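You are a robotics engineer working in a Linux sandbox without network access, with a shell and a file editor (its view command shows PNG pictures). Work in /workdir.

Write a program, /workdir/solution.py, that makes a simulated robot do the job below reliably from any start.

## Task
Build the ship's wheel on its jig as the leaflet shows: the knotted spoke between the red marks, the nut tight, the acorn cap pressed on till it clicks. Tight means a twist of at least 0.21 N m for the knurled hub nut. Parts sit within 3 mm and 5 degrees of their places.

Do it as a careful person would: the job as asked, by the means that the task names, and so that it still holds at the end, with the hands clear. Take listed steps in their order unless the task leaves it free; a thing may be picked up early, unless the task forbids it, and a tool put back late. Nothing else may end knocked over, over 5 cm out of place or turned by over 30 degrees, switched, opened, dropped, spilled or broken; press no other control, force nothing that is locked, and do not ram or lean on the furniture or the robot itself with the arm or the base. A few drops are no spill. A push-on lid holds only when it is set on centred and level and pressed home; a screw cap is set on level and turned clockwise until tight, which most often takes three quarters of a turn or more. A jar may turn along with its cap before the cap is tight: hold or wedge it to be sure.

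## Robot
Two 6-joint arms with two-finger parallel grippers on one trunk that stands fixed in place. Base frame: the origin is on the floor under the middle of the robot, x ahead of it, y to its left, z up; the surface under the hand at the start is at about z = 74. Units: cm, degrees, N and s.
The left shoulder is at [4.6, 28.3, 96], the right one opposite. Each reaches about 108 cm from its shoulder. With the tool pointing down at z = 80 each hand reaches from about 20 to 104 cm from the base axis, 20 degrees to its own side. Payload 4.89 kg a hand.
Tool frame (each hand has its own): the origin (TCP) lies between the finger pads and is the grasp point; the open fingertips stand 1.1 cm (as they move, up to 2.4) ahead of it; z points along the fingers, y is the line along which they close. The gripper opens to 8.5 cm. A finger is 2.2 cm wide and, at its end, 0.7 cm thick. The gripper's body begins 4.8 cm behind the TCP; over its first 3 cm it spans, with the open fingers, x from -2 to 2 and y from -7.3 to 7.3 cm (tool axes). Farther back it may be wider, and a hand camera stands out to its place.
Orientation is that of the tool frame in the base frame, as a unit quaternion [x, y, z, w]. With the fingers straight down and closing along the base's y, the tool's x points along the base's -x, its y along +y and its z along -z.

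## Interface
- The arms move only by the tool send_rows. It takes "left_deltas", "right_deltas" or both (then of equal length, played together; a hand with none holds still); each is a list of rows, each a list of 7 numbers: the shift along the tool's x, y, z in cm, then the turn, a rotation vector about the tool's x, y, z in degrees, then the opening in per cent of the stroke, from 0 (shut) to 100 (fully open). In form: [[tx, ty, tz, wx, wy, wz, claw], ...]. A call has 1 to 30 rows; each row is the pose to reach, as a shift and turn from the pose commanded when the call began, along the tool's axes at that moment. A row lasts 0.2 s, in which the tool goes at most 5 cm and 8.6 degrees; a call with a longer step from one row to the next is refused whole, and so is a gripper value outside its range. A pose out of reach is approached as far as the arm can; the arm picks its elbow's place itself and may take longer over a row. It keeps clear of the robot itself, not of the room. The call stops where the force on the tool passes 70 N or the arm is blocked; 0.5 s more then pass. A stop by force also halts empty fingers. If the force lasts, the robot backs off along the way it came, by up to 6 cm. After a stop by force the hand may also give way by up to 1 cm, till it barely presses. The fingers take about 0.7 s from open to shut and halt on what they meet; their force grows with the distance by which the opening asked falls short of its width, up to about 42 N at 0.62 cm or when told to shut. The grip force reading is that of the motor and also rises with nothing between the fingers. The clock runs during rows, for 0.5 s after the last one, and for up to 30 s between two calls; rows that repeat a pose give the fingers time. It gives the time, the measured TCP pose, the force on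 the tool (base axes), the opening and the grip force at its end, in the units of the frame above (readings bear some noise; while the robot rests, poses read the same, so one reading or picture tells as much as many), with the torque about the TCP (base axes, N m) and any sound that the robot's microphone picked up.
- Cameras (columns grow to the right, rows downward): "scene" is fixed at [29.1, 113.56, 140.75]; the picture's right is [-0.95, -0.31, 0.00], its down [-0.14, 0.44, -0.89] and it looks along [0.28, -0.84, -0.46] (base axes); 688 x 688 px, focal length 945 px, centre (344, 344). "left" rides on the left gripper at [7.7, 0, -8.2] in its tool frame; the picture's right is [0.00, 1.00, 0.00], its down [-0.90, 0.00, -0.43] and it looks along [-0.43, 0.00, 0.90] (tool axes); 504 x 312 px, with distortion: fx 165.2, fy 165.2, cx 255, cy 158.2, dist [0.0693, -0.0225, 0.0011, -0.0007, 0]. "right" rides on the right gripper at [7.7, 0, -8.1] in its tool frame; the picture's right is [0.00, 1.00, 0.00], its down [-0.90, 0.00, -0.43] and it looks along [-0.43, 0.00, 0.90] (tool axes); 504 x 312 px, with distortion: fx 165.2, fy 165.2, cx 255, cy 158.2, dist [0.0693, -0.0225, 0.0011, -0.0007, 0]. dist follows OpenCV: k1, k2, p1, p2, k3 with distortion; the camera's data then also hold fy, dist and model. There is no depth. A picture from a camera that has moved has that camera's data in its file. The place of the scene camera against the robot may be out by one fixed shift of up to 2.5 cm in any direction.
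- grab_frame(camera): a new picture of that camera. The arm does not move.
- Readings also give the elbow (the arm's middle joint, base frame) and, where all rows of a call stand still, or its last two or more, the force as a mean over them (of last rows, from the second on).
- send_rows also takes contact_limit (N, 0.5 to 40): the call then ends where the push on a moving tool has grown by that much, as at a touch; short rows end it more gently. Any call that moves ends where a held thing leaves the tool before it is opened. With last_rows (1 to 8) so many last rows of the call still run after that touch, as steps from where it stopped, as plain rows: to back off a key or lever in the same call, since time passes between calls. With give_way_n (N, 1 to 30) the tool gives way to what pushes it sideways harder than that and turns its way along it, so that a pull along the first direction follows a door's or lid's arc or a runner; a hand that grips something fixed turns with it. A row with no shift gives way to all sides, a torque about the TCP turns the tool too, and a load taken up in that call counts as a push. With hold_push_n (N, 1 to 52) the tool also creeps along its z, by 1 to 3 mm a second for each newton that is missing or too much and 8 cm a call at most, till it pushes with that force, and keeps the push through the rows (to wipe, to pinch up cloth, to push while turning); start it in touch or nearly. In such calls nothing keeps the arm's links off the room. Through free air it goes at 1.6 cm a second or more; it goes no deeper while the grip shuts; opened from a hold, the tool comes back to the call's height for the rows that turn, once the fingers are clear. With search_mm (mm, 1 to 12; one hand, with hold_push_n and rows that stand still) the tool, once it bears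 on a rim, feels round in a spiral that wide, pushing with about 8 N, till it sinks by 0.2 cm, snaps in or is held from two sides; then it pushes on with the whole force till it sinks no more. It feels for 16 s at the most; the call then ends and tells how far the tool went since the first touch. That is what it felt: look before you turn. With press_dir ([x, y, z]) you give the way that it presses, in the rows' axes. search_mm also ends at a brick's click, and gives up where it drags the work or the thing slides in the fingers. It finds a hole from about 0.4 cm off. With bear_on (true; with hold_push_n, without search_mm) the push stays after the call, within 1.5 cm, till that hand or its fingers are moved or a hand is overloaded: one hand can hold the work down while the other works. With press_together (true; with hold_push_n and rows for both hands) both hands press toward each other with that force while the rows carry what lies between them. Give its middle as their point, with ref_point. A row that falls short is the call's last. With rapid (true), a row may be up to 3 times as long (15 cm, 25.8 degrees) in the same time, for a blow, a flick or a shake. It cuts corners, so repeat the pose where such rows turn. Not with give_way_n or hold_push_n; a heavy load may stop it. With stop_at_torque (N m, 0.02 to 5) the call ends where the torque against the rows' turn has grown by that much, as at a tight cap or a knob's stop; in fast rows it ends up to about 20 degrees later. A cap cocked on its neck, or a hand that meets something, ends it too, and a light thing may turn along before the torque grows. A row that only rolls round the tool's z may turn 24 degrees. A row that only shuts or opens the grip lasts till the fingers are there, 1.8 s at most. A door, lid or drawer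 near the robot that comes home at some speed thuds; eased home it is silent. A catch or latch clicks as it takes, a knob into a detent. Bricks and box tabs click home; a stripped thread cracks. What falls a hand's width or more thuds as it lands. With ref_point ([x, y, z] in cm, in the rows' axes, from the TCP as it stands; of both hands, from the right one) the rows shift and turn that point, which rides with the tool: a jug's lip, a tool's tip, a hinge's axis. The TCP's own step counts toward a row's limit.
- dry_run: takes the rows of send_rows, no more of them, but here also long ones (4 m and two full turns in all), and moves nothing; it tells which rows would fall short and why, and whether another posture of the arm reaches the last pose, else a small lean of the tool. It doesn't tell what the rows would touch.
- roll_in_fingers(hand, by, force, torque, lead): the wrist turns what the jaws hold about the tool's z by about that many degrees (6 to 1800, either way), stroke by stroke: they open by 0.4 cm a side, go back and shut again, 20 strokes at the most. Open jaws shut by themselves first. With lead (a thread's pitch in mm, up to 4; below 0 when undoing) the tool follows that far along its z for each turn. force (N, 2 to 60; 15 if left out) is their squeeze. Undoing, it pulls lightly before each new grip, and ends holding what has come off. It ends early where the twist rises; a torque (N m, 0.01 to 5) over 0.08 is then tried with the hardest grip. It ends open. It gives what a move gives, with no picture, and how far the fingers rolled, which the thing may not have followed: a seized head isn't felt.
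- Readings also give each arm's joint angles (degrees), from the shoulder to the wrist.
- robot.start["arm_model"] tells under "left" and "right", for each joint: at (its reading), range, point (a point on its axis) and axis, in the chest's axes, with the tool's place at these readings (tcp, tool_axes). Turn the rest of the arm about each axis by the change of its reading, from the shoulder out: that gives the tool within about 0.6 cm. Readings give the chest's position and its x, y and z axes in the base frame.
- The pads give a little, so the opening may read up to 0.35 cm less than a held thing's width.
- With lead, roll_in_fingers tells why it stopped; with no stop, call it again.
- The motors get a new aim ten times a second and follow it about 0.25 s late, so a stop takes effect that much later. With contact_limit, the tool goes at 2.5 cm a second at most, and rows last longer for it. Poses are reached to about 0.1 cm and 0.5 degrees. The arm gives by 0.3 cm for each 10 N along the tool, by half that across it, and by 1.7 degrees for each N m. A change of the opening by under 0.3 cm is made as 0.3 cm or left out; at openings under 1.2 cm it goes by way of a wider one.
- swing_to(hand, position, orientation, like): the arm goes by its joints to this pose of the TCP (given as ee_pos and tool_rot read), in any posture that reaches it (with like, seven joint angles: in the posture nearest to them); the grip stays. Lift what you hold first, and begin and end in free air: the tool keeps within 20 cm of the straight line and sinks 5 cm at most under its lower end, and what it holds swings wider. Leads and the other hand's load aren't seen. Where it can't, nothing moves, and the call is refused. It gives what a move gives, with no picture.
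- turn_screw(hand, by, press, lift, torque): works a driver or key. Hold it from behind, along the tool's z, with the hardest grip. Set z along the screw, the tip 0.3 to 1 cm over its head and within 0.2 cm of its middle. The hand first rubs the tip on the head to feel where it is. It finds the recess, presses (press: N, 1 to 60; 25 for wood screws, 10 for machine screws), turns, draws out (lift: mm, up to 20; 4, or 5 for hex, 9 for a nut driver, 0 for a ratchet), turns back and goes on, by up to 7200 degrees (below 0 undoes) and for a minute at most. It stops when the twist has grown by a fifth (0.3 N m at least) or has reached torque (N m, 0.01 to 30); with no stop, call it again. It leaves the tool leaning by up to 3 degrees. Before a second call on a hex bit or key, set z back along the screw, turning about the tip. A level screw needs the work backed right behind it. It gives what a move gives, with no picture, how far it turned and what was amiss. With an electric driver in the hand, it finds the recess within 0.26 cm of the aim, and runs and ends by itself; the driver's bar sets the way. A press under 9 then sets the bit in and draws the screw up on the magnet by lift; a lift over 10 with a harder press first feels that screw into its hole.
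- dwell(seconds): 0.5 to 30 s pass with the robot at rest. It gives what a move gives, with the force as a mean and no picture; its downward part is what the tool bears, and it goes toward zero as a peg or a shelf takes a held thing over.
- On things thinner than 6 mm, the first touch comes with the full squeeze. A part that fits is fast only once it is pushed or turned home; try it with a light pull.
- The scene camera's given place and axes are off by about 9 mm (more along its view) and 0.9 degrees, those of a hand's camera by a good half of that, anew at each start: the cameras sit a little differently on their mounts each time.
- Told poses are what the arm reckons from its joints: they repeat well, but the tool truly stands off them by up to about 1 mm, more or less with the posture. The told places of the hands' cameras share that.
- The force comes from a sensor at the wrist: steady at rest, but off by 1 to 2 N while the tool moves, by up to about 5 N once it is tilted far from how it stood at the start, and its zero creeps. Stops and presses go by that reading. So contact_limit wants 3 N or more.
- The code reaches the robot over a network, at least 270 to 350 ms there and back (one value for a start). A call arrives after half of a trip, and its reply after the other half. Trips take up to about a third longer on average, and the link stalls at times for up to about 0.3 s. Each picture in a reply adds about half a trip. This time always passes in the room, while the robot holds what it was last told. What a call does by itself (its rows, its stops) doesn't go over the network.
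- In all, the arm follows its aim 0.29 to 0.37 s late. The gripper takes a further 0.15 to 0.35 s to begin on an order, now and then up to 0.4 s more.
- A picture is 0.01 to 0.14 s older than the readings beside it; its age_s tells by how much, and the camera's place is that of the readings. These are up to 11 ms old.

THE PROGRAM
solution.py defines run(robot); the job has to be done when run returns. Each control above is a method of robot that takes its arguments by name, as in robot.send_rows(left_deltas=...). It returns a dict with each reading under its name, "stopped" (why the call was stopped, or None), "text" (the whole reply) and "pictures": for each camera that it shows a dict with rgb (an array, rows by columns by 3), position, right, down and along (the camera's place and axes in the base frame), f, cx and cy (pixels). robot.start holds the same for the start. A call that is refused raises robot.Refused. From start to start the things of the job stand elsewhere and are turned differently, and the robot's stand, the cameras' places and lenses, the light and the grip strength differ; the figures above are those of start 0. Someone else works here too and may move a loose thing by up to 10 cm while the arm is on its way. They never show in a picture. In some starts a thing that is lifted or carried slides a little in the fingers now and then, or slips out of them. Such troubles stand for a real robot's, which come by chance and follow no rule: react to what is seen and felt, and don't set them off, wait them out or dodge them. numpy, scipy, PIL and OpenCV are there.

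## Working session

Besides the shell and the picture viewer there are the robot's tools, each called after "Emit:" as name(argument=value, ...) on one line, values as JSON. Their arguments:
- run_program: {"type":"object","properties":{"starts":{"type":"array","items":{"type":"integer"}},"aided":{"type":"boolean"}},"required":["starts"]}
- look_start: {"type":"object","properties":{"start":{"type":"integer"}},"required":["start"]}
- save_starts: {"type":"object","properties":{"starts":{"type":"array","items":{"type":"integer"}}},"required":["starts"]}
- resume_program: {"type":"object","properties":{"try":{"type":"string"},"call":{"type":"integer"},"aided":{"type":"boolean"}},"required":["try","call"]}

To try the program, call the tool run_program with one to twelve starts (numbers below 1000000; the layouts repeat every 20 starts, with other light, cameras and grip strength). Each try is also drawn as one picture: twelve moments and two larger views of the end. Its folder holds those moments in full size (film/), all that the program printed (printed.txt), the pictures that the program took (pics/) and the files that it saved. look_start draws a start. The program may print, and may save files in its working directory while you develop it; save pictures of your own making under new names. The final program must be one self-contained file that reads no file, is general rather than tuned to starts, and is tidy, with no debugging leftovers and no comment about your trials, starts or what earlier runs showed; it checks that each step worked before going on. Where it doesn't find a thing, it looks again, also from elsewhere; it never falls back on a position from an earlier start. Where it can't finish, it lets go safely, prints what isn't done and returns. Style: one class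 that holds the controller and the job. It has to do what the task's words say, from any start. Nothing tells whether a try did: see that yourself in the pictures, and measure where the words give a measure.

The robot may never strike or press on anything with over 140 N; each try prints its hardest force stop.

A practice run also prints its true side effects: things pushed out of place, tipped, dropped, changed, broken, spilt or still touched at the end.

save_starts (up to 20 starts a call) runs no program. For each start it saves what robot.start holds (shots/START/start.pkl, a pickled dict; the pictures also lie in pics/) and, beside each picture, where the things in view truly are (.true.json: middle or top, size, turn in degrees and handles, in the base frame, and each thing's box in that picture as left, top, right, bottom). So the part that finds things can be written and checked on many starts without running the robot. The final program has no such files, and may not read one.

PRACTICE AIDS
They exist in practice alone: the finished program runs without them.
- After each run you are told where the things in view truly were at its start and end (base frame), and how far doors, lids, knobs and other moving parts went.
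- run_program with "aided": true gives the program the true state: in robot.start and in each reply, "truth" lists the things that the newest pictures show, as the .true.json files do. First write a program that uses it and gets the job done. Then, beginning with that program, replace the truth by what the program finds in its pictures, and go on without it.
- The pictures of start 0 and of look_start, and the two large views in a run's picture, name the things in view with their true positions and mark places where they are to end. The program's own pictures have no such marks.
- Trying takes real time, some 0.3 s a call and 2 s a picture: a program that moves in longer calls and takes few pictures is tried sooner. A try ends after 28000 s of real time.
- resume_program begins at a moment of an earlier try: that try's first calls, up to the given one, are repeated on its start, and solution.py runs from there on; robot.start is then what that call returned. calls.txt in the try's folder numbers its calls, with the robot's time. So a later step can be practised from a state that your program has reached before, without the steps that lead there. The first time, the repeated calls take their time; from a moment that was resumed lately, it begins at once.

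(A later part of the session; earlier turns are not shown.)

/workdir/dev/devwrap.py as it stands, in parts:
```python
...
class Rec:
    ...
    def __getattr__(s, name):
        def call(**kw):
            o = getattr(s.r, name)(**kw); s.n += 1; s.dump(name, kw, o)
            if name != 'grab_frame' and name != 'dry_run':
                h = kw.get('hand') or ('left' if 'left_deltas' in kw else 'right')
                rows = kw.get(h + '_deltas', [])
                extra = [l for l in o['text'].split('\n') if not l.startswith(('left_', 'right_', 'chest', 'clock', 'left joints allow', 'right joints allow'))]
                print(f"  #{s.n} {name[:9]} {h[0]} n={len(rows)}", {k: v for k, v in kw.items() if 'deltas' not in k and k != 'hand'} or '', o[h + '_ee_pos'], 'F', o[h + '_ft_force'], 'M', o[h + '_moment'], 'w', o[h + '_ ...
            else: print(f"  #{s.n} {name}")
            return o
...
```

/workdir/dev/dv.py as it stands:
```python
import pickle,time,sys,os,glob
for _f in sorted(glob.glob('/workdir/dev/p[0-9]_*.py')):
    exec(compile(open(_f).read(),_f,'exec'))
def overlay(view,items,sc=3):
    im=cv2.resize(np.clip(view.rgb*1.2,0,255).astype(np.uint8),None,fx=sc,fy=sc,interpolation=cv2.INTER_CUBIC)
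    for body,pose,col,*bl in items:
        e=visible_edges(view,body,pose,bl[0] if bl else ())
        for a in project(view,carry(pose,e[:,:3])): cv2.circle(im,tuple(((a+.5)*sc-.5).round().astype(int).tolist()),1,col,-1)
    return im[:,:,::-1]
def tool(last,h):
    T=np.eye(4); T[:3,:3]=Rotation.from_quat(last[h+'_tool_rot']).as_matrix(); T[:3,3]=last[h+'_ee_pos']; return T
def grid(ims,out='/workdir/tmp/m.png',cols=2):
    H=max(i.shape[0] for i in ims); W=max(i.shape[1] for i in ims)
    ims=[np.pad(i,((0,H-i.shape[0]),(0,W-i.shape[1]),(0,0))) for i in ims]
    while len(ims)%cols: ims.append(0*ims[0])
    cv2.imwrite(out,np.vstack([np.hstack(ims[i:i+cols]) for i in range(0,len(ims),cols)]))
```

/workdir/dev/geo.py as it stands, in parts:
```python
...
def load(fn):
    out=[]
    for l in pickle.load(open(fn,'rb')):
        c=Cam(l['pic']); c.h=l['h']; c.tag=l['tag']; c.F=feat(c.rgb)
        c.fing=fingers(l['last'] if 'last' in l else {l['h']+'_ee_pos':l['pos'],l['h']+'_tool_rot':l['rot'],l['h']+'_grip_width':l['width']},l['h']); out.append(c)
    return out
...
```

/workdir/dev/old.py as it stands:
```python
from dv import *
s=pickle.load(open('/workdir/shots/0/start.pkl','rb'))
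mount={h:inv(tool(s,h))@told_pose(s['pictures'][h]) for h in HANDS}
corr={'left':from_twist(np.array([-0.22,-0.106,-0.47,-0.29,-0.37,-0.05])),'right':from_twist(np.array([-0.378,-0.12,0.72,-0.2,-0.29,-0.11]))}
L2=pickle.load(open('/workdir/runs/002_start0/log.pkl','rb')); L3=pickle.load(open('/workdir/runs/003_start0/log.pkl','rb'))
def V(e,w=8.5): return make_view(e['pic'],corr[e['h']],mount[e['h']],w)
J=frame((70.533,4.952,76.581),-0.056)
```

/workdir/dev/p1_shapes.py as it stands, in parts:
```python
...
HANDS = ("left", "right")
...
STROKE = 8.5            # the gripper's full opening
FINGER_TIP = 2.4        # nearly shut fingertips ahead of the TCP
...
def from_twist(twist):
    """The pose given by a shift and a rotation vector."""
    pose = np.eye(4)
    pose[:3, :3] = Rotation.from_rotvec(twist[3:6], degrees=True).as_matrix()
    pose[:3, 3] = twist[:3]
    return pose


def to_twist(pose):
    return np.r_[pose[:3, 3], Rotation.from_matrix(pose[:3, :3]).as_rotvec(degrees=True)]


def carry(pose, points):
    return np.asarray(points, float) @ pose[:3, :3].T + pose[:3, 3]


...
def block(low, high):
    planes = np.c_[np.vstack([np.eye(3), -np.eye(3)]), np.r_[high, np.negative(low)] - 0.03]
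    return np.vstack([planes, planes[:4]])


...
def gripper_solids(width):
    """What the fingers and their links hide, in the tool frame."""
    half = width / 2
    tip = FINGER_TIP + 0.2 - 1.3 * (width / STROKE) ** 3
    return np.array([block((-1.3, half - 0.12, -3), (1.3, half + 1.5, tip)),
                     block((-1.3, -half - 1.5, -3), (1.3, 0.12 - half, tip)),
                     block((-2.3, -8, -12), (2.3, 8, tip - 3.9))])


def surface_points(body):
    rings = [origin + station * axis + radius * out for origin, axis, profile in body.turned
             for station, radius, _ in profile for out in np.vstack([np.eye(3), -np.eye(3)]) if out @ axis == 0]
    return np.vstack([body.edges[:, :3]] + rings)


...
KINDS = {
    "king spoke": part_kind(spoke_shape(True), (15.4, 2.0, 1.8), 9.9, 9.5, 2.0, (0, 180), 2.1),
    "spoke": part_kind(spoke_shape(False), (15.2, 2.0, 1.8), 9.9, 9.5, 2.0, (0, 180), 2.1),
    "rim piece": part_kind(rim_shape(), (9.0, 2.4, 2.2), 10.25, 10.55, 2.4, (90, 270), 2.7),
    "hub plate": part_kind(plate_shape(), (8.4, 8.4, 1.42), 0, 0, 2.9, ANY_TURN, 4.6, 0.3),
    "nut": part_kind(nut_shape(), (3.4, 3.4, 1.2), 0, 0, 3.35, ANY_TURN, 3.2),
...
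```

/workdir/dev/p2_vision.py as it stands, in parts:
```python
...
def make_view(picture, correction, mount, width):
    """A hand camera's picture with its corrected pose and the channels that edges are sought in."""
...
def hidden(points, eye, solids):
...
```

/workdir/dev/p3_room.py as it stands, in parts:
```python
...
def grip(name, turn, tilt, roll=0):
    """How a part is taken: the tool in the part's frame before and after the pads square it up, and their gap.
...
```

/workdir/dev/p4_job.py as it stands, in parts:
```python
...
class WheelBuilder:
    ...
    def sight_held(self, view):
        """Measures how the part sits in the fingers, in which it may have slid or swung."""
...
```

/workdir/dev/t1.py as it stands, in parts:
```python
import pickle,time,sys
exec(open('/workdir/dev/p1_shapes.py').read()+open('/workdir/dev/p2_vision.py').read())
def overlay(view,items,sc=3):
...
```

```bash
cd /workdir; sed -i 's/if not l.startswith((/if not l.startswith(("stopped", /; s/o\[.stopped.\] or ..,/(o["stopped"] or "")[:70],/' dev/devwrap.py; sed 's/\["stopped.*//; s/the commanded pose.*//' runs/004_start0/printed.txt | cut -c1-260 | sed -n '1,200p' | grep -v "grab_frame" | awk 'NR>12' | sed 's/ F \[.*\] M \[[^]]*\]//' | head -120
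```

```text
  #18 send_rows r n=17  [69.98, -2.78, 88.17] w 8.53 0.0 q7 107.8 t 42.0  
  #20 send_rows r n=12  [67.95, 10.36, 89.11] w 8.53 0.0 q7 104.7 t 46.0  
  #22 send_rows r n=16  [71.5, 5.49, 90.33] w 8.53 0.0 q7 0.0 t 50.9  
  #24 send_rows r n=12  [70.14, -1.14, 89.11] w 8.53 0.0 q7 -70.8 t 55.1  
  #26 send_rows r n=8  [75.44, 1.53, 89.08] w 8.53 0.0 q7 -134.4 t 58.4  
  #28 send_rows r n=8  [64.02, 9.26, 88.02] w 8.53 0.1 q7 -108.4 t 61.7  
hand_eye() -> ([-0.36 -0.13 0.74 y0.0 l0.5], [70.53 4.86 76.60 y-0.2 l0.0], 0.06)
  #30 send_rows r n=21  [54.68, -31.4, 101.94] w 8.53 0.2 q7 -32.4 t 67.7  
  #31 send_rows r n=5  [52.02, -42.01, 104.0] w 8.53 0.0 q7 -17.0 t 69.7  
  #32 send_rows l n=7  [70.69, 29.97, 92.13] w 8.53 0.0 q7 -1.2 t 72.1  
recognise() -> ({name=spoke pose=[65.59 25.40 75.20 y89.7 l0.0] match=0.89 count=149}, {name=spoke pose=[60.75 25.03 75.19 y89.8 l0.1] match=0.80 count=146}, {name=spoke pose=[75.34 25.01 75.19 y89.8 l0.0] match=0.83 count=140}, {name=spoke pose=[70.47 25.22 7
  #34 send_rows l n=8  [51.97, 42.02, 103.93] w 8.53 0.0 q7 -17.1 t 77.8  
  #35 send_rows r n=8  [70.6, -20.06, 92.13] w 8.53 0.2 q7 6.9 t 81.2  
recognise() -> ({name=king spoke pose=[58.04 -15.14 75.18 y-90.4 l0.1] match=0.72 count=146}, {name=rim piece pose=[54.92 -16.61 75.20 y-0.5 l0.0] match=0.96 count=107}, {name=rim piece pose=[67.30 -16.67 75.19 y-0.4 l0.0] match=0.92 count=108}, {name=rim piec
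  #37 send_rows r n=10  [52.09, -41.98, 103.98] w 8.53 0.0 q7 -16.8 t 87.7  
  #38 send_rows l n=9  [81.76, 31.99, 92.19] w 8.53 0.0 q7 -2.5 t 91.4  
recognise() -> ({name=spoke pose=[85.21 25.24 75.19 y89.9 l0.0] match=0.83 count=145}, {name=spoke pose=[65.72 25.47 75.18 y89.9 l0.0] match=0.82 count=144}, {name=spoke pose=[75.44 25.07 75.20 y89.8 l0.0] match=0.83 count=132}, {name=spoke pose=[80.33 25.45 7
  #40 send_rows l n=11  [52.12, 41.9, 104.06] w 8.53 0.1 q7 -16.6 t 98.1  
  #41 send_rows r n=10  [81.53, -22.09, 92.36] w 8.53 0.1 q7 4.4 t 102.0  
recognise() -> ({name=rim piece pose=[73.45 -28.66 75.19 y-0.2 l0.0] match=0.89 count=105}, {name=rim piece pose=[61.07 -28.60 75.22 y0.0 l0.1] match=0.87 count=107}, {name=rim piece pose=[67.32 -16.62 75.19 y-0.3 l0.1] match=0.86 count=105}, {name=rim piece p
  #43 send_rows r n=12  [52.03, -41.97, 104.0] w 8.53 0.0 q7 -17.0 t 108.7  
  #44 send_rows l n=7  [62.69, 23.04, 92.15] w 8.53 0.1 q7 5.1 t 111.9  
recognise() -> ({name=spoke pose=[55.85 25.17 75.20 y89.9 l0.1] match=0.94 count=149}, {name=spoke pose=[65.58 25.36 75.20 y89.8 l0.0] match=0.83 count=145}, {name=spoke pose=[60.68 24.97 75.19 y89.8 l0.2] match=0.75 count=146}, {name=hub plate pose=[58.55 20.
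  #46 send_rows l n=8  [52.0, 42.0, 103.95] w 8.53 0.0 q7 -17.0 t 117.2  
  #47 send_rows r n=9  [62.69, -13.03, 92.09] w 8.53 0.2 q7 13.7 t 120.0  
recognise() -> ({name=king spoke pose=[57.98 -15.18 75.19 y-90.0 l0.1] match=0.83 count=148}, {name=rim piece pose=[54.91 -16.65 75.19 y-0.1 l0.1] match=0.95 count=105}, {name=rim piece pose=[61.10 -16.62 75.19 y-0.4 l0.1] match=0.88 count=110}, {name=rim piec
  #49 send_rows r n=11  [51.98, -42.05, 103.97] w 8.53 0.0 q7 -17.1 t 125.3  
  #50 send_rows l n=5  [62.72, 38.03, 92.04] w 8.53 0.1 q7 -8.7 t 127.3  
recognise() -> ({name=spoke pose=[55.81 25.26 75.19 y89.8 l0.0] match=0.89 count=151}, {name=spoke pose=[65.57 25.46 75.18 y90.0 l0.1] match=0.84 count=147}, {name=spoke pose=[60.70 25.06 75.16 y89.8 l0.2] match=0.76 count=147}, {name=spoke pose=[70.40 25.24 7
  #52 send_rows l n=6  [52.13, 41.97, 104.0] w 8.53 0.1 q7 -16.9 t 132.9  
  #53 send_rows r n=6  [62.58, -28.05, 92.05] w 8.53 0.1 q7 0.5 t 135.1  
recognise() -> ({name=king spoke pose=[58.05 -15.16 75.20 y-90.2 l0.0] match=0.85 count=148}, {name=rim piece pose=[61.08 -28.65 75.19 y-0.2 l0.1] match=0.97 count=116}, {name=rim piece pose=[54.88 -28.62 75.20 y-0.1 l0.1] match=1.00 count=111}, {name=rim piec
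  #55 send_rows r n=7  [52.03, -42.0, 103.98] w 8.53 0.1 q7 -17.0 t 139.7  
  #56 send_rows l n=11  [84.62, 20.91, 92.05] w 8.53 0.0 q7 5.2 t 143.8  
recognise() -> ({name=spoke pose=[80.35 25.32 75.20 y89.8 l0.1] match=0.91 count=146}, {name=spoke pose=[75.52 24.95 75.20 y90.0 l0.1] match=0.88 count=146}, {name=spoke pose=[85.25 25.14 75.20 y89.9 l0.1] match=0.77 count=145}, {name=spoke pose=[70.66 25.15 7
{'left': array([-0.17, -0.12, -0.36, -0.23, -0.43, -0.05]), 'right': array([-0.36, -0.13,  0.74, -0.22, -0.44,  0.03])}
({name=spoke pose=[65.59 25.40 75.20 y89.7 l0.0] match=0.89 count=149}, {name=spoke pose=[60.75 25.03 75.19 y89.8 l0.1] match=0.80 count=146}, {name=spoke pose=[70.47 25.22 75.19 y89.8 l0.0] match=0.79 count=147}, {name=rim piece pose=[67.30 -16.67 75.19 y-0.4
STATE 57 open 19
plan() -> {cost=1.55 hand=right hold={opening=3.20 turn=0 tilt=0 roll=0} spin=0 part={name=king spoke pose=[58.05 -15.16 75.20 y-90.2 l0.0] match=0.85 count=148} entry=(0, king spoke, [0.00 0.00 0.80 y-0.0 l0.0]) target=[70.53 4.86 77.40 y-0.2 l0.0]}
  #58 send_rows l n=13  [52.15, 42.08, 103.98] w 8.53 0.1 q7 -17.1 t 151.2  
  #59 send_rows r n=12  [58.02, -24.65, 81.25] w 3.2 0.2 q7 94.7 t 154.6  
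  #61 send_rows r n=1  [57.94, -24.59, 79.8] w 3.2 0.0 q7 94.5 t 156.4  
  #62 send_rows r n=6 {'contact_limit': 8} [57.96, -24.64, 77.77] w 3.2 0.1 q7 94.6 t 158.6  
  #63 send_rows r n=1  [57.96, -24.64, 77.76] w 2.02 42.0 q7 94.7 t 160.2  
way_out() -> [0. 0. 0.]
  #64 send_rows r n=5  [57.96, -24.67, 80.74] w 2.02 42.2 q7 94.6 t 162.2  
pick(right) -> True 19s
  #65 send_rows r n=2  [58.01, -24.65, 86.63] w 2.02 42.1 q7 94.7 t 163.6  
  #66 send_rows r n=21  [79.95, 4.84, 86.57] w 2.02 41.7 q7 23.5 t 168.7  
  #67 send_rows r n=2  [80.08, 4.83, 82.09] w 2.02 41.6 q7 23.7 t 170.1  
sight_held() -> {pose=[70.45 4.77 79.60 y0.2 l1.1] match=0.69 count=63}
sight_jig() -> {pose=[70.55 4.90 76.56 y-0.2 l0.1] match=0.71 count=252}
  #69 send_rows r n=1  [80.15, 4.86, 82.04] w 2.02 41.6 q7 24.3 t 171.9  
  #70 send_rows r n=1  [80.13, 4.97, 82.16] w 2.02 41.9 q7 24.4 t 173.1  
  #71 send_rows r n=1  [80.24, 4.89, 82.02] w 2.02 41.4 q7 24.2 t 174.3  
line_up(right) -> [80.16 4.91 80.00 y-0.6 l1.6] 17s
  #72 send_rows r n=18 {'contact_limit': 5} [80.08, 4.91, 80.0] w 2.02 42.1 q7 24.3 t 178.7 stopped in row 18 (right hand): the force on the tool changed by as much as was asked; 
lower(right) -> 0.00 9s
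  #73 send_rows r n=1  [80.08, 4.91, 80.0] w 3.2 0.2 q7 24.3 t 180.3  
  #74 send_rows r n=4  [79.99, 4.88, 83.55] w 3.2 0.0 q7 24.3 t 182.1  
sight_jig() -> {pose=[70.54 4.87 76.57 y-0.2 l0.1] match=0.77 count=296}
sits(king spoke) -> True
seat(right) -> True 32s
STATE 75 open 18
plan() -> {cost=1.42 hand=left hold={opening=3.20 turn=0 tilt=0 roll=0} spin=0 part={name=spoke pose=[55.85 25.17 75.20 y89.9 l0.1] match=0.94 count=149} entry=(1, spoke, [0.00 0.00 0.80 y-45.0 l0.0]) target=[70.53 4.86 77.40 y-45.2 l0.0]}
  #76 send_rows r n=19  [51.9, -41.92, 103.86] w 3.2 0.0 q7 -16.7 t 187.8  
  #77 send_rows l n=12  [55.85, 34.68, 81.23] w 3.2 0.0 q7 82.8 t 191.2  
  #79 send_rows l n=1  [55.86, 34.79, 79.83] w 3.2 0.0 q7 82.6 t 193.0  
  #80 send_rows l n=6 {'contact_limit': 8} [55.78, 34.73, 77.89] w 3.24 1.1 q7 83.3 t 195.2  
  #81 send_rows l n=1  [55.78, 34.7, 77.97] w 2.02 42.4 q7 83.3 t 196.7  
way_out() -> [0. 0. 0.]
  #82 send_rows l n=5  [55.75, 34.73, 80.75] w 2.02 42.0 q7 83.3 t 198.7  
pick(left) -> True 23s
  #83 send_rows l n=2  [55.76, 34.7, 86.76] w 2.02 42.0 q7 83.3 t 200.1  
  #84 send_rows l n=21  [76.16, -0.19, 86.92] w 2.02 41.7 q7 -17.3 t 205.3  
  #85 send_rows l n=5  [77.2, -1.82, 82.3] w 2.02 41.9 q7 -22.2 t 207.4  
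sight_held() -> {pose=[70.63 4.67 79.35 y-44.8 l1.0] match=0.72 count=65}
sight_jig() -> {pose=[70.60 4.92 76.47 y-0.1 l0.0] match=0.73 count=419}
  #87 send_rows l n=1  [77.24, -1.59, 82.11] w 2.02 42.0 q7 -22.8 t 209.2  
  #88 send_rows l n=1  [77.25, -1.67, 82.13] w 2.02 41.8 q7 -22.2 t 210.4  
  #89 send_rows l n=1  [77.29, -1.67, 82.2] w 2.02 41.8 q7 -22.7 t 211.6  
line_up(left) -> [77.26 -1.63 80.06 y-44.8 l1.1] 19s
  #90 send_rows l n=19 {'contact_limit': 5} [77.22, -1.63, 80.21] w 2.02 42.1 q7 -22.6 t 216.2 stopped in row 19 (left hand): the force on the tool changed by as much as was asked; 
lower(left) -> 0.15 13s
  #91 send_rows l n=1  [77.22, -1.63, 80.21] w 3.2 0.2 q7 -22.6 t 217.8  
  #92 send_rows l n=4  [77.23, -1.61, 83.67] w 3.2 0.0 q7 -22.6 t 219.6  
sight_jig() -> {pose=[70.62 4.93 76.46 y-0.1 l0.0] match=0.77 count=457}
sits(spoke) -> True
seat(left) -> True 39s
STATE 93 open 17
plan() -> {cost=1.64 hand=left hold={opening=3.20 turn=0 tilt=0 roll=0} spin=0 part={name=spoke pose=[60.75 25.03 75.19 y89.8 l0.1] match=0.80 count=146} entry=(1, spoke, [0.00 0.00 0.80 y45.0 l0.0]) target=[70.53 4.86 77.40 y44.8 l0.0]}
  #94 send_rows l n=1  [77.23, -1.61, 86.44] w 3.2 0.0 q7 -22.6 t 221.5  
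  #95 send_rows l n=21  [60.7, 34.45, 83.9] w 3.2 0.1 q7 83.8 t 226.7  
  #96 send_rows l n=1  [60.8, 34.5, 81.25] w 3.2 0.0 q7 83.8 t 228.0  
  #98 send_rows l n=1  [60.66, 34.56, 79.78] w 3.2 0.0 q7 83.7 t 229.8  
  #99 send_rows l n=6 {'contact_limit': 8} [60.72, 34.59, 77.71] w 3.2 0.2 q7 83.7 t 231.9  
  #100 send_rows l n=1  [60.72, 34.59, 77.71] w 2.02 41.6 q7 83.7 t 233.7  
way_out() -> [0. 0. 0.]
  #101 send_rows l n=5  [60.75, 34.57, 80.75] w 2.02 42.0 q7 83.7 t 235.7  
pick(left) -> True 19s
  #102 send_rows l n=1  [60.75, 34.6, 82.54] w 2.02 42.1 q7 83.7 t 236.9  
  #103 send_rows l n=18  [77.37, 11.59, 82.17] w 2.02 41.9 q7 58.1 t 241.5  
sight_held() -> {pose=[70.74 4.77 79.62 y45.2 l1.2] match=0.86 count=60}
sight_jig() -> {pose=[70.56 4.96 76.45 y-0.1 l0.1] match=0.73 count=526}
  #105 send_rows l n=1  [77.22, 11.64, 81.96] w 2.02 41.5 q7 58.1 t 243.3  
  #106 send_rows l n=1  [77.12, 11.72, 82.07] w 2.02 41.9 q7 58.4 t 244.5  
  #107 send_rows l n=1  [77.15, 11.6, 82.05] w 2.02 42.5 q7 58.0 t 245.8  
line_up(left) -> [77.16 11.63 79.94 y44.8 l1.0] 14s
  #108 send_rows l n=18 {'contact_limit': 5} [77.18, 11.63, 81.08] w 2.02 41.5 q7 57.8 t 248.6 stopped in row 10 (left hand): the force on the tool changed by as much as was asked; 
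lower(left) -> 1.14 7s
  #109 send_rows l n=1  [77.21, 11.56, 82.05] w 2.02 42.3 q7 58.6 t 249.8  
  #110 send_rows l n=1  [77.19, 11.55, 82.72] w 2.02 41.7 q7 58.6 t 251.0  
  #111 send_rows l n=4  [77.09, 11.55, 82.18] w 2.02 41.9 q7 58.1 t 252.8  
sight_held() -> {pose=[70.44 4.80 79.48 y44.8 l0.5] match=0.92 count=60}
sight_jig() -> {pose=[70.55 4.97 76.47 y-0.1 l0.1] match=0.74 count=525}
  #113 send_rows l n=1  [77.2, 11.65, 82.1] w 2.02 41.7 q7 58.1 t 254.6  
  #114 send_rows l n=1  [77.1, 11.59, 82.08] w 2.02 41.9 q7 58.5 t 255.8  
  #115 send_rows l n=1  [77.19, 11.64, 82.07] w 2.02 41.8 q7 58.1 t 257.0  
line_up(left) -> [77.15 11.64 79.97 y44.8 l1.1] 10s
  #116 send_rows l n=18 {'contact_limit': 5} [77.16, 11.66, 80.23] w 2.02 41.6 q7 58.1 t 261.2 stopped in row 17 (left hand): the force on the tool changed by as much as was asked; 
```

```bash
cd /workdir/dev; cat >> dv.py <<'EOF'
np.set_printoptions(precision=2, suppress=True, linewidth=200)
def rundir(r): return glob.glob(f'/workdir/runs/{r:03d}_*')[0] if isinstance(r,int) else r
def calls(r):
    f=open(rundir(r)+'/calls.pkl','rb'); out=[]
    try:
        while True: out.append(pickle.load(f))
    except (EOFError,pickle.UnpicklingError): pass
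    return out
def state(r,n):
    b=WheelBuilder.__new__(WheelBuilder); vars(b).update(pickle.load(open(rundir(r)+f'/state_{n}.pkl','rb'))); return b
def view_at(C,b,i):
    h=C[i][1]['camera']; j=i
    while h+'_grip_width' not in C[j][2]: j-=1
    return make_view(C[i][2]['pictures'][h],b.correction[h],b.mount[h],C[j][2][h+'_grip_width'])
EOF
cat > t5.py <<'EOF'
from dv import *
C=calls(4)
cmd={h:tool(C[0][2],h) for h in HANDS}
for i,(name,kw,o) in enumerate(C):
    if name!='send_rows': continue
    h='left' if 'left_deltas' in kw else 'right'
    rows=kw[h+'_deltas']; cmd[h]=cmd[h]@from_twist(np.array(rows[-1]))
    T=tool(o,h); e=T@inv(cmd[h]); 
    if i>57: print(i,h[0],len(rows),'d',np.array(rows[-1][:6]).round(2),'err',(T[:3,3]-cmd[h][:3,3]).round(2),to_twist(e)[3:].round(2),'STOP' if o['stopped'] else '')
    if o['stopped']: cmd[h]=T
print(C[72][2]['text'])
b=state(4,93); ims=[]
for i,name in ((68,'king spoke'),(86,'spoke'),(104,'spoke'),(112,'spoke')):
    v=view_at(C,b,i); b.held=SimpleNamespace(name=name,pose=inv(grip(name,0,0).after)); p0=v.tool@b.held.pose
    f=b.sight_held(v); print(to_twist(inv(p0)@f.pose),f.match)
    ims.append(overlay(v,[(KINDS[name].shape,f.pose,(0,255,0))],4)[150:1100,600:1450])
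grid(ims[1:3])
EOF
python3 t5.py
```

```text
58 l 13 d [34.18 21.12 -6.02  0.23 -9.98 -0.  ] err [0.07 0.   0.03] [ 0.11  0.19 -0.05] 
59 r 12 d [-5.92 17.37 22.75  0.08  0.22 90.2 ] err [0.02 0.04 0.02] [-0.14 -0.1   0.02] 
61 r 1 d [ 0.04 -0.05  1.43  0.04  0.23 -0.08] err [-0.01  0.06 -0.  ] [ 0.2  -0.06 -0.06] 
62 r 6 d [-0.04  0.03  2.08 -0.04 -0.34 -0.08] err [-0.02  0.05  0.04] [-0.02 -0.1  -0.15] 
63 r 1 d [-0.  0.  0. -0.  0.  0.] err [-0.02  0.05  0.03] [-0.02 -0.1  -0.15] 
64 r 5 d [-0.01  0.   -3.   -0.    0.    0.  ] err [-0.02  0.02  0.01] [-0.02 -0.1  -0.15] 
65 r 2 d [-0.02  0.01 -5.85 -0.    0.    0.  ] err [0.02 0.04 0.06] [-0.02 -0.1  -0.15] 
66 r 21 d [ 29.59  21.87  -0.05  -0.31   0.09 -90.02] err [-0.01  0.01  0.06] [0.31 0.35 0.04] 
67 r 2 d [-0.12 -0.05  4.48  0.33 -0.45  0.19] err [-0.01  0.04  0.06] [0.19 0.12 0.23] 
69 r 1 d [-0.08  0.08 -0.01 -0.07 -1.09  0.45] err [-0.02 -0.    0.01] [0.   0.19 0.21] 
70 r 1 d [-0.01  0.05 -0.06 -0.19 -0.06 -0.01] err [-0.05  0.06  0.07] [-0.18  0.14  0.2 ] 
71 r 1 d [-0.03 -0.06  0.07 -0.19  0.05 -0.01] err [ 0.02  0.04 -0.  ] [ 0.2  -0.15  0.19] 
72 r 18 d [ 0.15  0.    2.42  0.39  0.28 -0.02] err [-0.05  0.05  0.4 ] [0.02 0.15 0.18] STOP
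73 r 1 d [ 0. -0.  0.  0.  0. -0.] err [0. 0. 0.] [-0.   -0.11  0.  ] 
74 r 4 d [ 0.   0.  -3.5  0.  -0.   0. ] err [-0.01 -0.04  0.05] [-0.   -0.11  0.  ] 
76 r 19 d [ 27.01 -47.25 -20.91  -0.23   1.38  -0.57] err [-0.16  0.05 -0.13] [ 0.23 -0.34 -0.46] 
77 l 12 d [ -3.85  -7.34  22.73   0.25  -0.37 -90.03] err [-0.    0.03 -0.01] [ 0.07  0.16 -0.13] 
79 l 1 d [-0.07  0.05  1.41 -0.04 -0.14 -0.13] err [0.05 0.08 0.  ] [ 0.01  0.03 -0.26] 
80 l 6 d [ 0.04  0.06  2.11 -0.12 -0.06 -0.13] err [0.03 0.05 0.17] [0.27 0.07 0.09] 
81 l 1 d [0. 0. 0. 0. 0. 0.] err [0.03 0.02 0.25] [0.27 0.23 0.09] 
82 l 5 d [-0.02  0.01 -3.   -0.   -0.    0.  ] err [0.01 0.04 0.03] [0.19 0.15 0.09] 
83 l 2 d [-0.03  0.01 -6.05 -0.   -0.   -0.  ] err [ 0.04 -0.01 -0.01] [0.19 0.15 0.09] 
84 l 21 d [ 34.98 -20.27  -0.22   0.54  -0.3  129.04] err [ 0.03 -0.   -0.06] [-0.28  0.05  0.01] 
85 l 5 d [-1.78 -0.61  4.64 -0.26  0.37  6.07] err [ 0.02 -0.02 -0.06] [0.11 0.24 0.32] 
87 l 1 d [0.09 0.17 0.15 0.13 0.93 0.27] err [ 0.    0.02 -0.11] [ 0.26  0.32 -0.04] 
88 l 1 d [-0.04 -0.02 -0.05  0.06 -0.15 -0.35] err [-0.   -0.01 -0.13] [0.36 0.28 0.12] 
89 l 1 d [ 0.02  0.03 -0.02  0.09 -0.04  0.16] err [ 0.03 -0.05 -0.09] [ 0.01  0.06 -0.08] 
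90 l 19 d [ 0.02 -0.    2.55 -0.09  0.4  -0.2 ] err [-0.01 -0.04  0.47] [ 0.1   0.02 -0.29] STOP
91 l 1 d [ 0. -0.  0.  0.  0. -0.] err [0. 0. 0.] [ 0. -0.  0.] 
92 l 4 d [-0.  -0.  -3.5  0.   0.  -0. ] err [-0.03  0.08 -0.04] [-0. -0.  0.] 
94 l 1 d [ 0.05  0.01 -2.77  0.    0.   -0.  ] err [-0.03  0.08 -0.04] [-0. -0.  0.] 
95 l 21 d [  37.13   13.9     3.39    1.39   -0.13 -134.81] err [-0.12  0.    0.01] [0.07 0.17 0.05] 
96 l 1 d [-0.08 -0.1   2.66  0.17  0.06  0.05] err [-0.12 -0.03  0.02] [0.13 0.17 0.09] 
98 l 1 d [-0.06  0.1   1.43  0.   -0.01 -0.09] err [-0.16 -0.02 -0.02] [0.12 0.18 0.01] 
99 l 6 d [-0.   -0.04  2.06  0.   -0.01 -0.09] err [-0.14  0.01 -0.03] [ 0.11  0.18 -0.08] 
100 l 1 d [ 0. -0.  0.  0. -0. -0.] err [-0.14  0.01 -0.03] [ 0.27  0.18 -0.08] 
101 l 5 d [-0.01  0.   -3.    0.   -0.   -0.  ] err [-0.1  -0.03  0.01] [ 0.11  0.18 -0.08] 
102 l 1 d [-0.    0.   -1.81  0.   -0.   -0.  ] err [-0.1   0.   -0.01] [ 0.11  0.18 -0.08] 
103 l 18 d [ 23.   -16.62   0.45   0.17  -0.07  45.14] err [-0.07  0.01  0.03] [-0.25  0.04  0.25] 
105 l 1 d [ 0.12  0.18  0.13 -0.35 -1.04  0.23] err [-0.01  0.02 -0.05] [ 0.06 -0.17  0.01] 
106 l 1 d [ 0.05  0.03 -0.08  0.06  0.37 -0.24] err [-0.05  0.12 -0.02] [0.24 0.19 0.25] 
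107 l 1 d [ 0.04 -0.09  0.03  0.39 -0.12  0.23] err [-0.05  0.09 -0.  ] [ 0.08 -0.1   0.01] 
108 l 18 d [ 0.02  0.03  2.51 -0.32  0.08 -0.23] err [-0.03  0.1   1.54] [-0.22 -0.06 -0.27] STOP
109 l 1 d [ 0.    0.01 -0.96 -0.19 -0.23 -0.28] err [ 0.05 -0.07  0.01] [0.23 0.25 0.38] 
110 l 1 d [-0.01  0.   -0.67  0.    0.    0.  ] err [ 0.03 -0.08  0.02] [0.23 0.25 0.38] 
111 l 4 d [ 0.06  0.    0.53  0.29 -0.04  0.5 ] err [-0.03 -0.04  0.01] [ 0.05 -0.17  0.38] 
113 l 1 d [-0.1   0.03  0.11 -0.36  0.1  -0.17] err [ 0.03 -0.03  0.03] [0.22 0.15 0.21] 
114 l 1 d [ 0.05  0.03  0.02  0.34 -0.1  -0.18] err [-0.02 -0.08  0.04] [ 0.14 -0.13  0.54] 
115 l 1 d [-0.07  0.    0.01 -0.25  0.15  0.34] err [ 0.03 -0.08  0.03] [ 0.02 -0.31  0.37] 
116 l 18 d [ 0.08  0.04  2.49 -0.21  0.04 -0.17] err [ 0.05 -0.06  0.69] [0.2  0.01 0.09] STOP
117 l 1 d [ 0.  0.  0.  0.  0. -0.] err [0.   0.01 0.  ] [-0.  0.  0.] 
118 l 4 d [ 0.  -0.  -3.5  0.   0.  -0. ] err [-0.01  0.09 -0.04] [0. 0. 0.] 
clock: 178.7
left_ee_pos: [52.15, 42.06, 103.99]
left_tool_rot: [0.001, 1.0, -0.001, -0.002]
left_ft_force: [-0.1, -0.1, -0.1]
left_moment: [0.04, 0.0, 0.01]
left_grip_width: 8.53
left_finger_force: 0.0
left_joint angles: [-17.0, -4.9, 0.0, 109.8, 104.7, 90.0, -17.1]
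left_elbow: [2.79, 40.29, 138.31]
right_ee_pos: [80.08, 4.91, 80.0]
right_tool_rot: [0.005, 1.0, -0.002, 0.011]
right_ft_force: [1.1, 1.1, 1.2]
right_moment: [-0.06, 0.11, 0.04]
right_grip_width: 2.02
right_finger_force: 42.1
right_joint angles: [23.8, 64.6, 0.0, 40.5, 106.3, 90.7, 24.3]
right_elbow: [40.9, -25.9, 114.2]
right joints allow a turn about the tool's z of: [150.0, -200.0]
chest position: [0.01, -0.01, 95.99]
chest axes: [[1.0, 0.0, 0.0], [0.0, 1.0, 0.0], [0.0, 0.0, 1.0]]
stopped in row 18 (right hand): the force on the tool changed by as much as was asked; the commanded pose now lies on the row's line, as far along as the tool got
[-0.17 -0.1   0.18  0.02  1.43  0.27] 0.6479204893112183
[ 0.3  -0.05 -0.58 -0.01 -3.45 -0.1 ] 0.7309290766716003
[ 0.07 -0.07  0.02 -0.03  0.97  0.05] 0.846756637096405
[ 0.07 -0.07  0.02  0.01  0.79  0.08] 0.930484414100647
```

View /workdir/tmp/m.png

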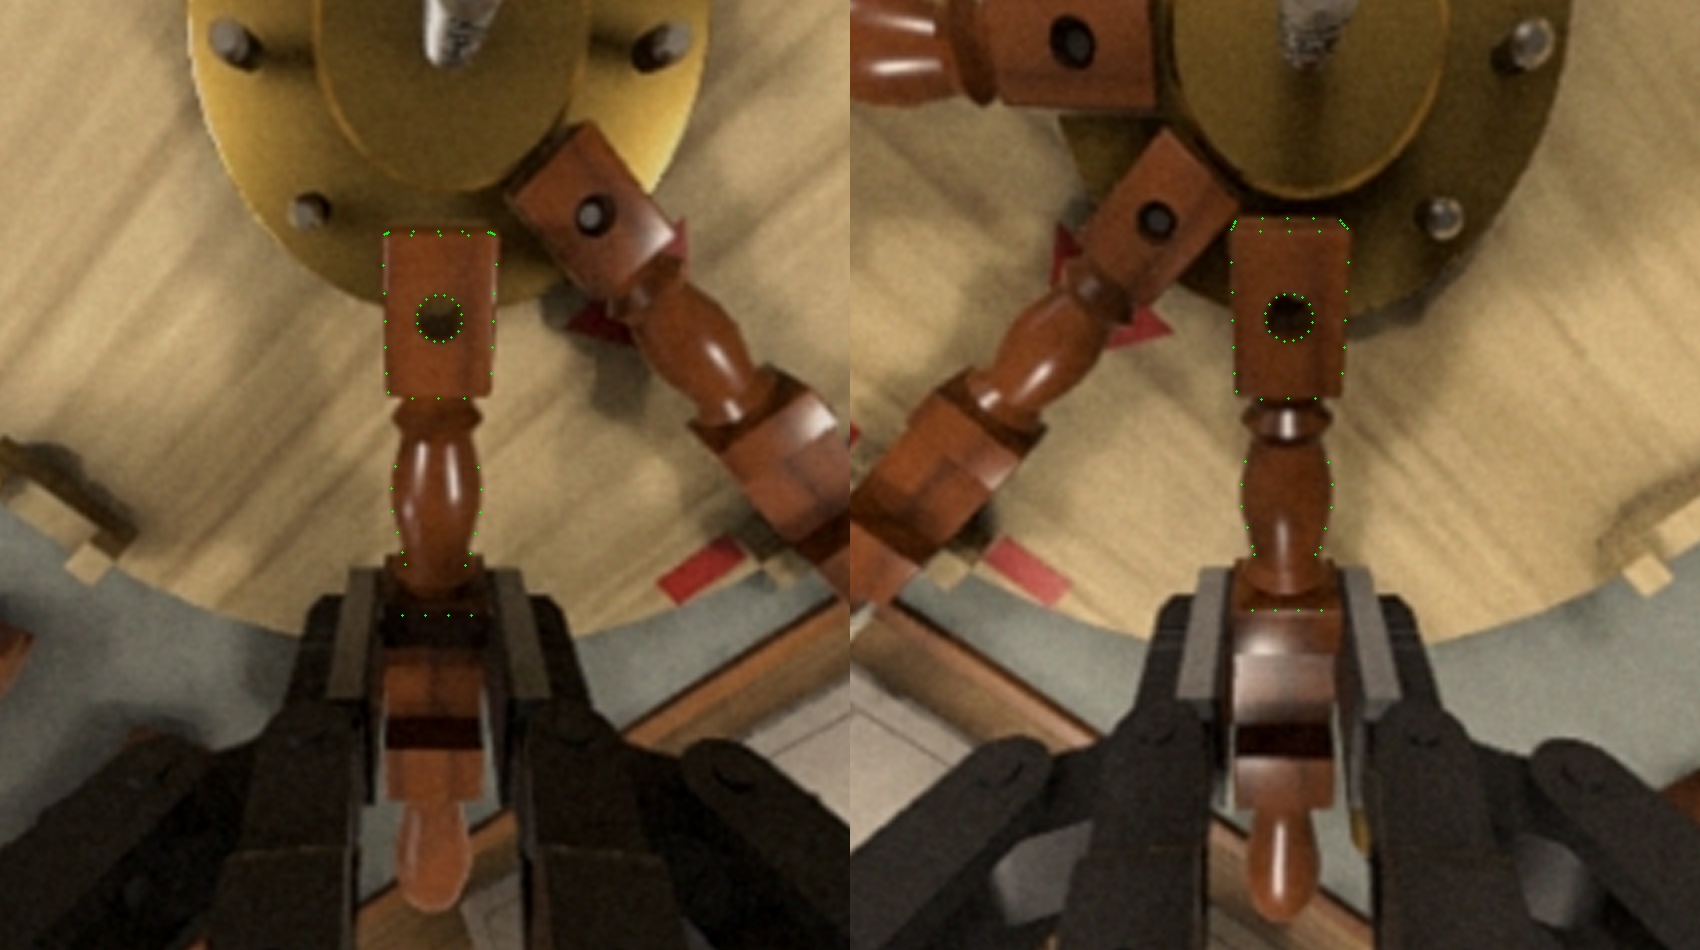

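```bash
cd /workdir; cat > solution.py <<'EOF'
import numpy as np
from scipy.spatial.transform import Rotation as R
np.set_printoptions(precision=3,suppress=True)
def T(o):
    M=np.eye(4); M[:3,:3]=R.from_quat(o['left_tool_rot']).as_matrix(); M[:3,3]=o['left_ee_pos']; return M
def run(robot):
    o=robot.send_rows(left_deltas=[[0,0,1,0,0,8,100],[0,0,2,0,0,16,100],[0,0,3,0,0,24,100]])
    for d in ([.03,0,0,0,0,0],[0,.03,.03,0,0,0],[0,0,0,0,0,.15],[0,0,0,.15,0,0]):
        T0=T(o); print(d)
        for k in range(1,15):
            o=robot.send_rows(left_deltas=[d+[100]])
            M=np.linalg.inv(T0)@T(o); print(k,M[:3,3],R.from_matrix(M[:3,:3]).as_rotvec(degrees=True))
EOF
```

```text
(no output)
```

Emit:
run_program(starts=[0], aided=true)

```text
start 0: the program ran to its end; ended at 68 s after 57 calls; force stops 0; side effects: none; picture: runs/005_start0/film.png
truly, at the start (base frame, cm): knotted king spoke middle [58.0, -25.0, 76.1], turned -90.0 degrees; turned wheel spoke middle [55.8, 35.2, 76.1], turned 90.0 degrees; turned wheel spoke middle [60.7, 35.0, 76.1], turned 90.0 degrees; turned wheel spoke middle [65.6, 35.4, 76.1], turned 90.0 degrees; turned wheel spoke middle [70.5, 35.2, 76.1], turned 90.0 degrees; turned wheel spoke middle [75.4, 35.0, 76.1], turned 90.0 degrees; turned wheel spoke middle [80.3, 35.4, 76.1], turned 90.0 degrees; turned wheel spoke middle [85.2, 35.2, 76.1], turned 90.0 degrees; curved rim piece middle [83.7, -16.5, 76.3], turned 0.0 degrees; curved rim piece middle [83.7, -28.5, 76.3], turned 0.0 degrees; curved rim piece middle [77.5, -16.5, 76.3], turned 0.0 degrees; curved rim piece middle [77.5, -28.5, 76.3], turned 0.0 degrees; curved rim piece middle [71.3, -16.5, 76.3], turned 0.0 degrees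; curved rim piece middle [71.3, -28.5, 76.3], turned 0.0 degrees; curved rim piece middle [65.1, -16.5, 76.3], turned 0.0 degrees; curved rim piece middle [65.1, -28.5, 76.3], turned 0.0 degrees
truly, at the end (base frame, cm): knotted king spoke middle [58.0, -25.0, 76.1], turned -90.0 degrees; turned wheel spoke middle [55.8, 35.2, 76.1], turned 90.0 degrees; turned wheel spoke middle [60.7, 35.0, 76.1], turned 90.0 degrees; turned wheel spoke middle [65.6, 35.4, 76.1], turned 90.0 degrees; turned wheel spoke middle [70.5, 35.2, 76.1], turned 90.0 degrees; turned wheel spoke middle [75.4, 35.0, 76.1], turned 90.0 degrees; turned wheel spoke middle [80.3, 35.4, 76.1], turned 90.0 degrees; turned wheel spoke middle [85.2, 35.2, 76.1], turned 90.0 degrees; curved rim piece middle [83.7, -16.5, 76.3], turned 0.0 degrees; curved rim piece middle [83.7, -28.5, 76.3], turned 0.0 degrees; curved rim piece middle [77.5, -16.5, 76.3], turned 0.0 degrees; curved rim piece middle [77.5, -28.5, 76.3], turned 0.0 degrees; curved rim piece middle [71.3, -16.5, 76.3], turned 0.0 degrees; curved rim piece middle [71.3, -28.5, 76.3], turned 0.0 degrees; curved rim piece middle [65.1, -16.5, 76.3], turned 0.0 degrees; curved rim piece middle [65.1, -28.5, 76.3], turned 0.0 degrees
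.    -0.    -0.112]
3 [ 0.049  0.109 -0.04 ] [ 0.    -0.    -0.112]
4 [ 0.12   0.023 -0.03 ] [ 0.    -0.    -0.112]
5 [ 0.111  0.027 -0.03 ] [ 0.    -0.    -0.112]
6 [ 0.115  0.036 -0.04 ] [ 0.    -0.    -0.112]
7 [ 0.111  0.027 -0.04 ] [ 0.    -0.    -0.112]
8 [ 0.262  0.046 -0.02 ] [ 0.    -0.    -0.112]
9 [ 0.262  0.046 -0.03 ] [ 0.    -0.    -0.112]
10 [ 0.262  0.046 -0.03 ] [ 0.    -0.    -0.112]
11 [ 0.262  0.046 -0.03 ] [ 0.    -0.    -0.112]
12 [ 0.262  0.046 -0.03 ] [ 0.    -0.    -0.112]
13 [ 0.419  0.053 -0.049] [ 0.    -0.    -0.112]
14 [ 0.419  0.053 -0.049] [ 0.    -0.    -0.112]
[0, 0.03, 0.03, 0, 0, 0]
1 [ 0.  0. -0.] [-0. -0. -0.]
2 [ 0.  0. -0.] [-0. -0. -0.]
3 [-0.031  0.102  0.1  ] [-0. -0. -0.]
4 [-0.026  0.088  0.08 ] [-0. -0. -0.]
5 [-0.013  0.094  0.18 ] [-0. -0. -0.]
6 [-0.015  0.237  0.19 ] [-0. -0. -0.]
7 [-0.018  0.205  0.18 ] [-0. -0. -0.]
8 [-0.01   0.224  0.27 ] [-0. -0. -0.]
9 [-0.01   0.224  0.27 ] [-0. -0. -0.]
10 [-0.016  0.358  0.26 ] [-0. -0. -0.]
11 [-0.015  0.335  0.37 ] [-0. -0. -0.]
12 [-0.015  0.335  0.35 ] [-0. -0. -0.]
13 [-0.015  0.335  0.35 ] [-0. -0. -0.]
14 [0.035 0.422 0.43 ] [-0. -0. -0.]
[0, 0, 0, 0, 0, 0.15]
1 [ 0.009 -0.004  0.01 ] [-0. -0. -0.]
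2 [ 0.005 -0.013  0.01 ] [-0. -0. -0.]
3 [ 0.009 -0.004  0.   ] [-0.     0.     0.472]
4 [ 0.009 -0.004  0.   ] [-0.     0.     0.472]
5 [ 0.005 -0.013  0.   ] [-0.     0.     0.472]
6 [ 0.005 -0.013  0.   ] [-0.001  0.     0.945]
7 [ 0.005 -0.013  0.   ] [-0.001  0.     0.945]
8 [ 0.005 -0.013  0.   ] [-0.001  0.     0.945]
9 [ 0.005 -0.013  0.   ] [-0.001  0.     0.945]
10 [-0.004 -0.009 -0.   ] [-0.001  0.     1.417]
11 [-0.004 -0.009 -0.   ] [-0.001  0.     1.417]
12 [-0.004 -0.009 -0.   ] [-0.001  0.     1.417]
13 [-0.004 -0.009 -0.   ] [-0.002  0.     2.001]
14 [ 0.005 -0.013  0.   ] [-0.002  0.     2.001]
[0, 0, 0, 0.15, 0, 0]
1 [-0.009  0.004 -0.   ] [0. 0. 0.]
2 [-0.009  0.004 -0.   ] [0. 0. 0.]
3 [-0.     0.022 -0.   ] [ 0.369 -0.439  0.   ]
4 [ 0.009  0.018 -0.01 ] [ 0.696 -0.044  0.001]
5 [-0.     0.022 -0.   ] [ 0.696 -0.044  0.001]
6 [-0.     0.022 -0.   ] [ 0.696 -0.044  0.001]
7 [-0.     0.022 -0.01 ] [ 0.696 -0.044  0.001]
8 [-0.005  0.036 -0.01 ] [ 1.09  -0.371  0.001]
9 [-0.049 -0.032 -0.02 ] [1.417 0.024 0.001]
10 [-0.053 -0.018 -0.02 ] [1.417 0.024 0.001]
11 [-0.053 -0.018 -0.02 ] [1.417 0.024 0.001]
12 [-0.053 -0.018 -0.02 ] [1.417 0.024 0.001]
13 [-0.049 -0.009 -0.03 ] [ 1.786 -0.414  0.002]
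14 [-0.058 -0.005 -0.02 ] [ 2.113 -0.02   0.002]
```

```bash
cd /workdir/dev; python3 - <<'EOF'
s=open('p1_shapes.py').read()
i=s.index('    half = width / 2\n    tip = FINGER_TIP'); j=s.index('def surface_points')
s=s[:i]+'''    half, tip = width / 2, FINGER_TIP + 0.15 - 1.3 * (width / STROKE) ** 3
    finger = [((-1.22, half - 0.08, -3), (1.22, half + 0.85, tip)), ((-1.5, half + 0.3, -4), (1.5, half + 1.8, tip - 2.0)),
              ((-2.1, min(half, 1.3) + 0.1, -12), (2.1, 8, tip - 4.0))]
    return np.array([block(low, high) for low, high in finger] + [block((-3, -4, -12), (3, 4, -4.9))]
                    + [block((a, -e, c), (d, -b, f)) for (a, b, c), (d, e, f) in finger])


'''+s[j:]
open('p1_shapes.py','w').write(s)
EOF
cat > t6.py <<'EOF'
from old import *
C=calls(4); b=state(4,93)
ims=[]
for v in [V(L3[45],8.53),V(L3[46],5.11),view_at(C,b,92),view_at(C,b,104)]:
    u,w=np.meshgrid(np.arange(504),np.arange(312)); 
    d=cv2.undistortPoints(np.dstack([u,w]).reshape(-1,1,2).astype(float),np.array([[v.focal[0],0,v.centre[0]],[0,v.focal[1],v.centre[1]],[0,0,1]]),v.dist)[:,0]
    P=carry(v.pose,np.c_[d,np.ones(len(d))]*30)
    m=hidden(P,v.pose[:3,3],v.fingers).reshape(312,504).astype(np.uint8)
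    im=np.ascontiguousarray(cv2.resize((255*(np.clip(v.rgb/200,0,1))**.55).astype(np.uint8),None,fx=2,fy=2)[:,:,::-1])
    cs,_=cv2.findContours(cv2.resize(m,None,fx=2,fy=2),cv2.RETR_LIST,cv2.CHAIN_APPROX_NONE); cv2.drawContours(im,cs,-1,(0,255,0),1)
    ims.append(im[330:,100:920])
grid(ims)
EOF
python3 t6.py
```

```text
Traceback (most recent call last):
  File "/workdir/dev/t6.py", line 4, in <module>
    for v in [V(L3[45],8.53),V(L3[46],5.11),view_at(C,b,92),view_at(C,b,104)]:
                                            ~~~~~~~^^^^^^^^
  File "/workdir/dev/dv.py", line 28, in view_at
    h=C[i][1]['camera']; j=i
      ~~~~~~~^^^^^^^^^^
KeyError: 'camera'
```

View /workdir/tmp/m.png

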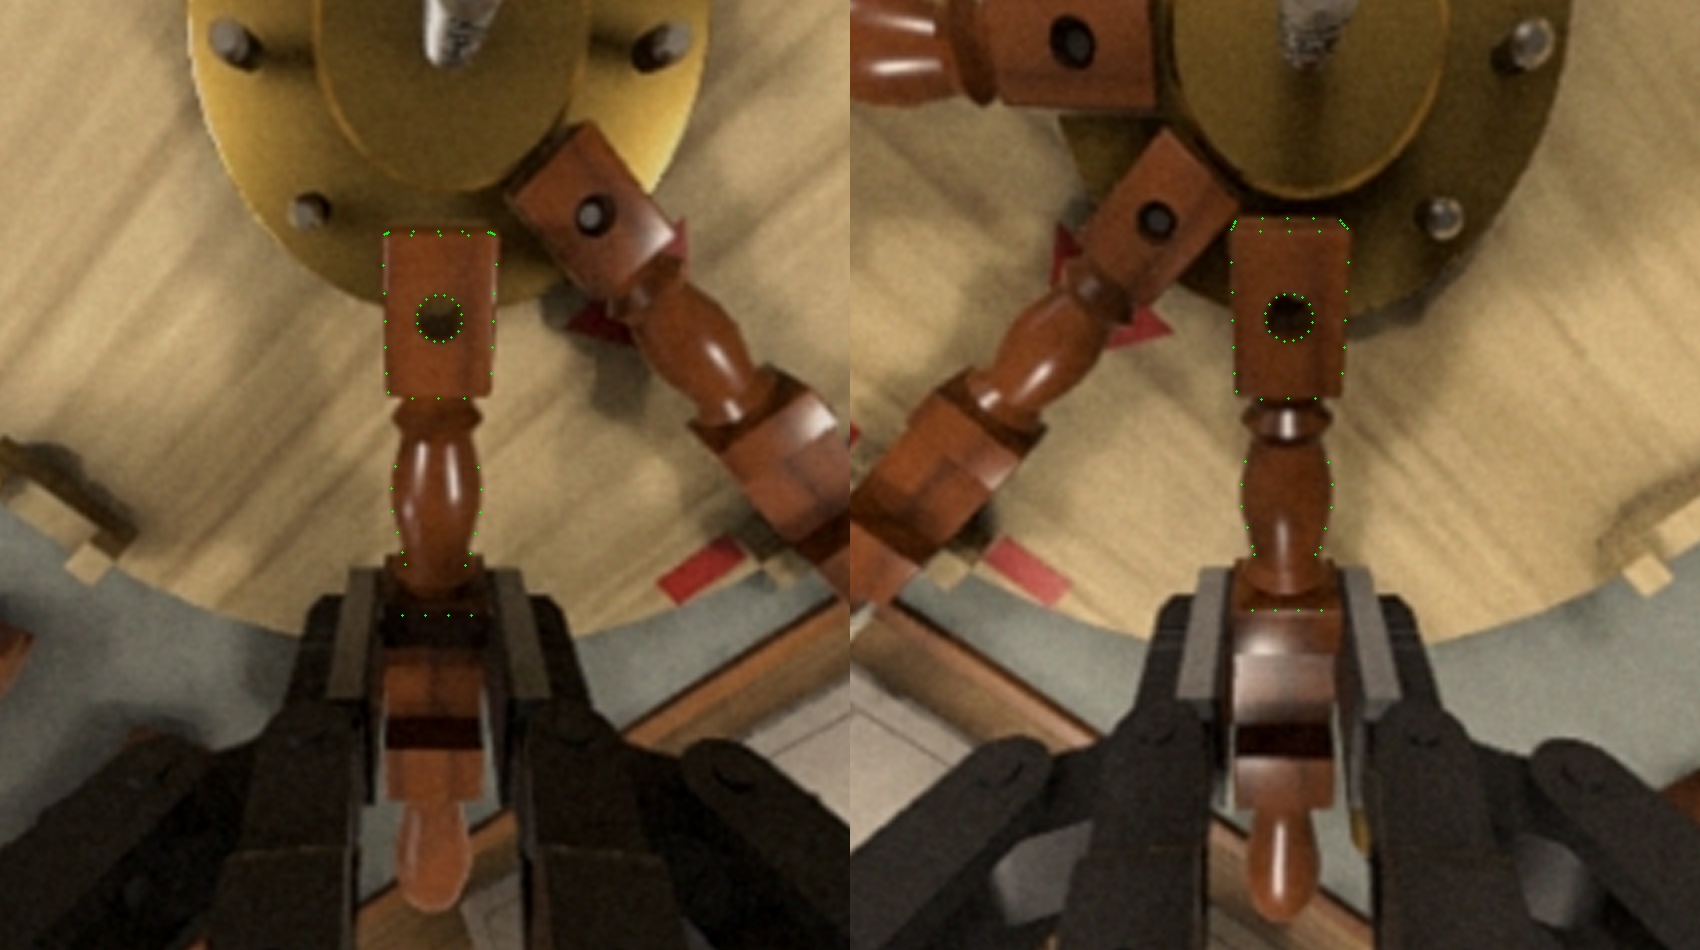

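```bash
cd /workdir/dev; sed -i 's/view_at(C,b,92)/view_at(C,b,93)/' t6.py; rm ../tmp/m.png; python3 t6.py && echo ok
```

```text
ok
```

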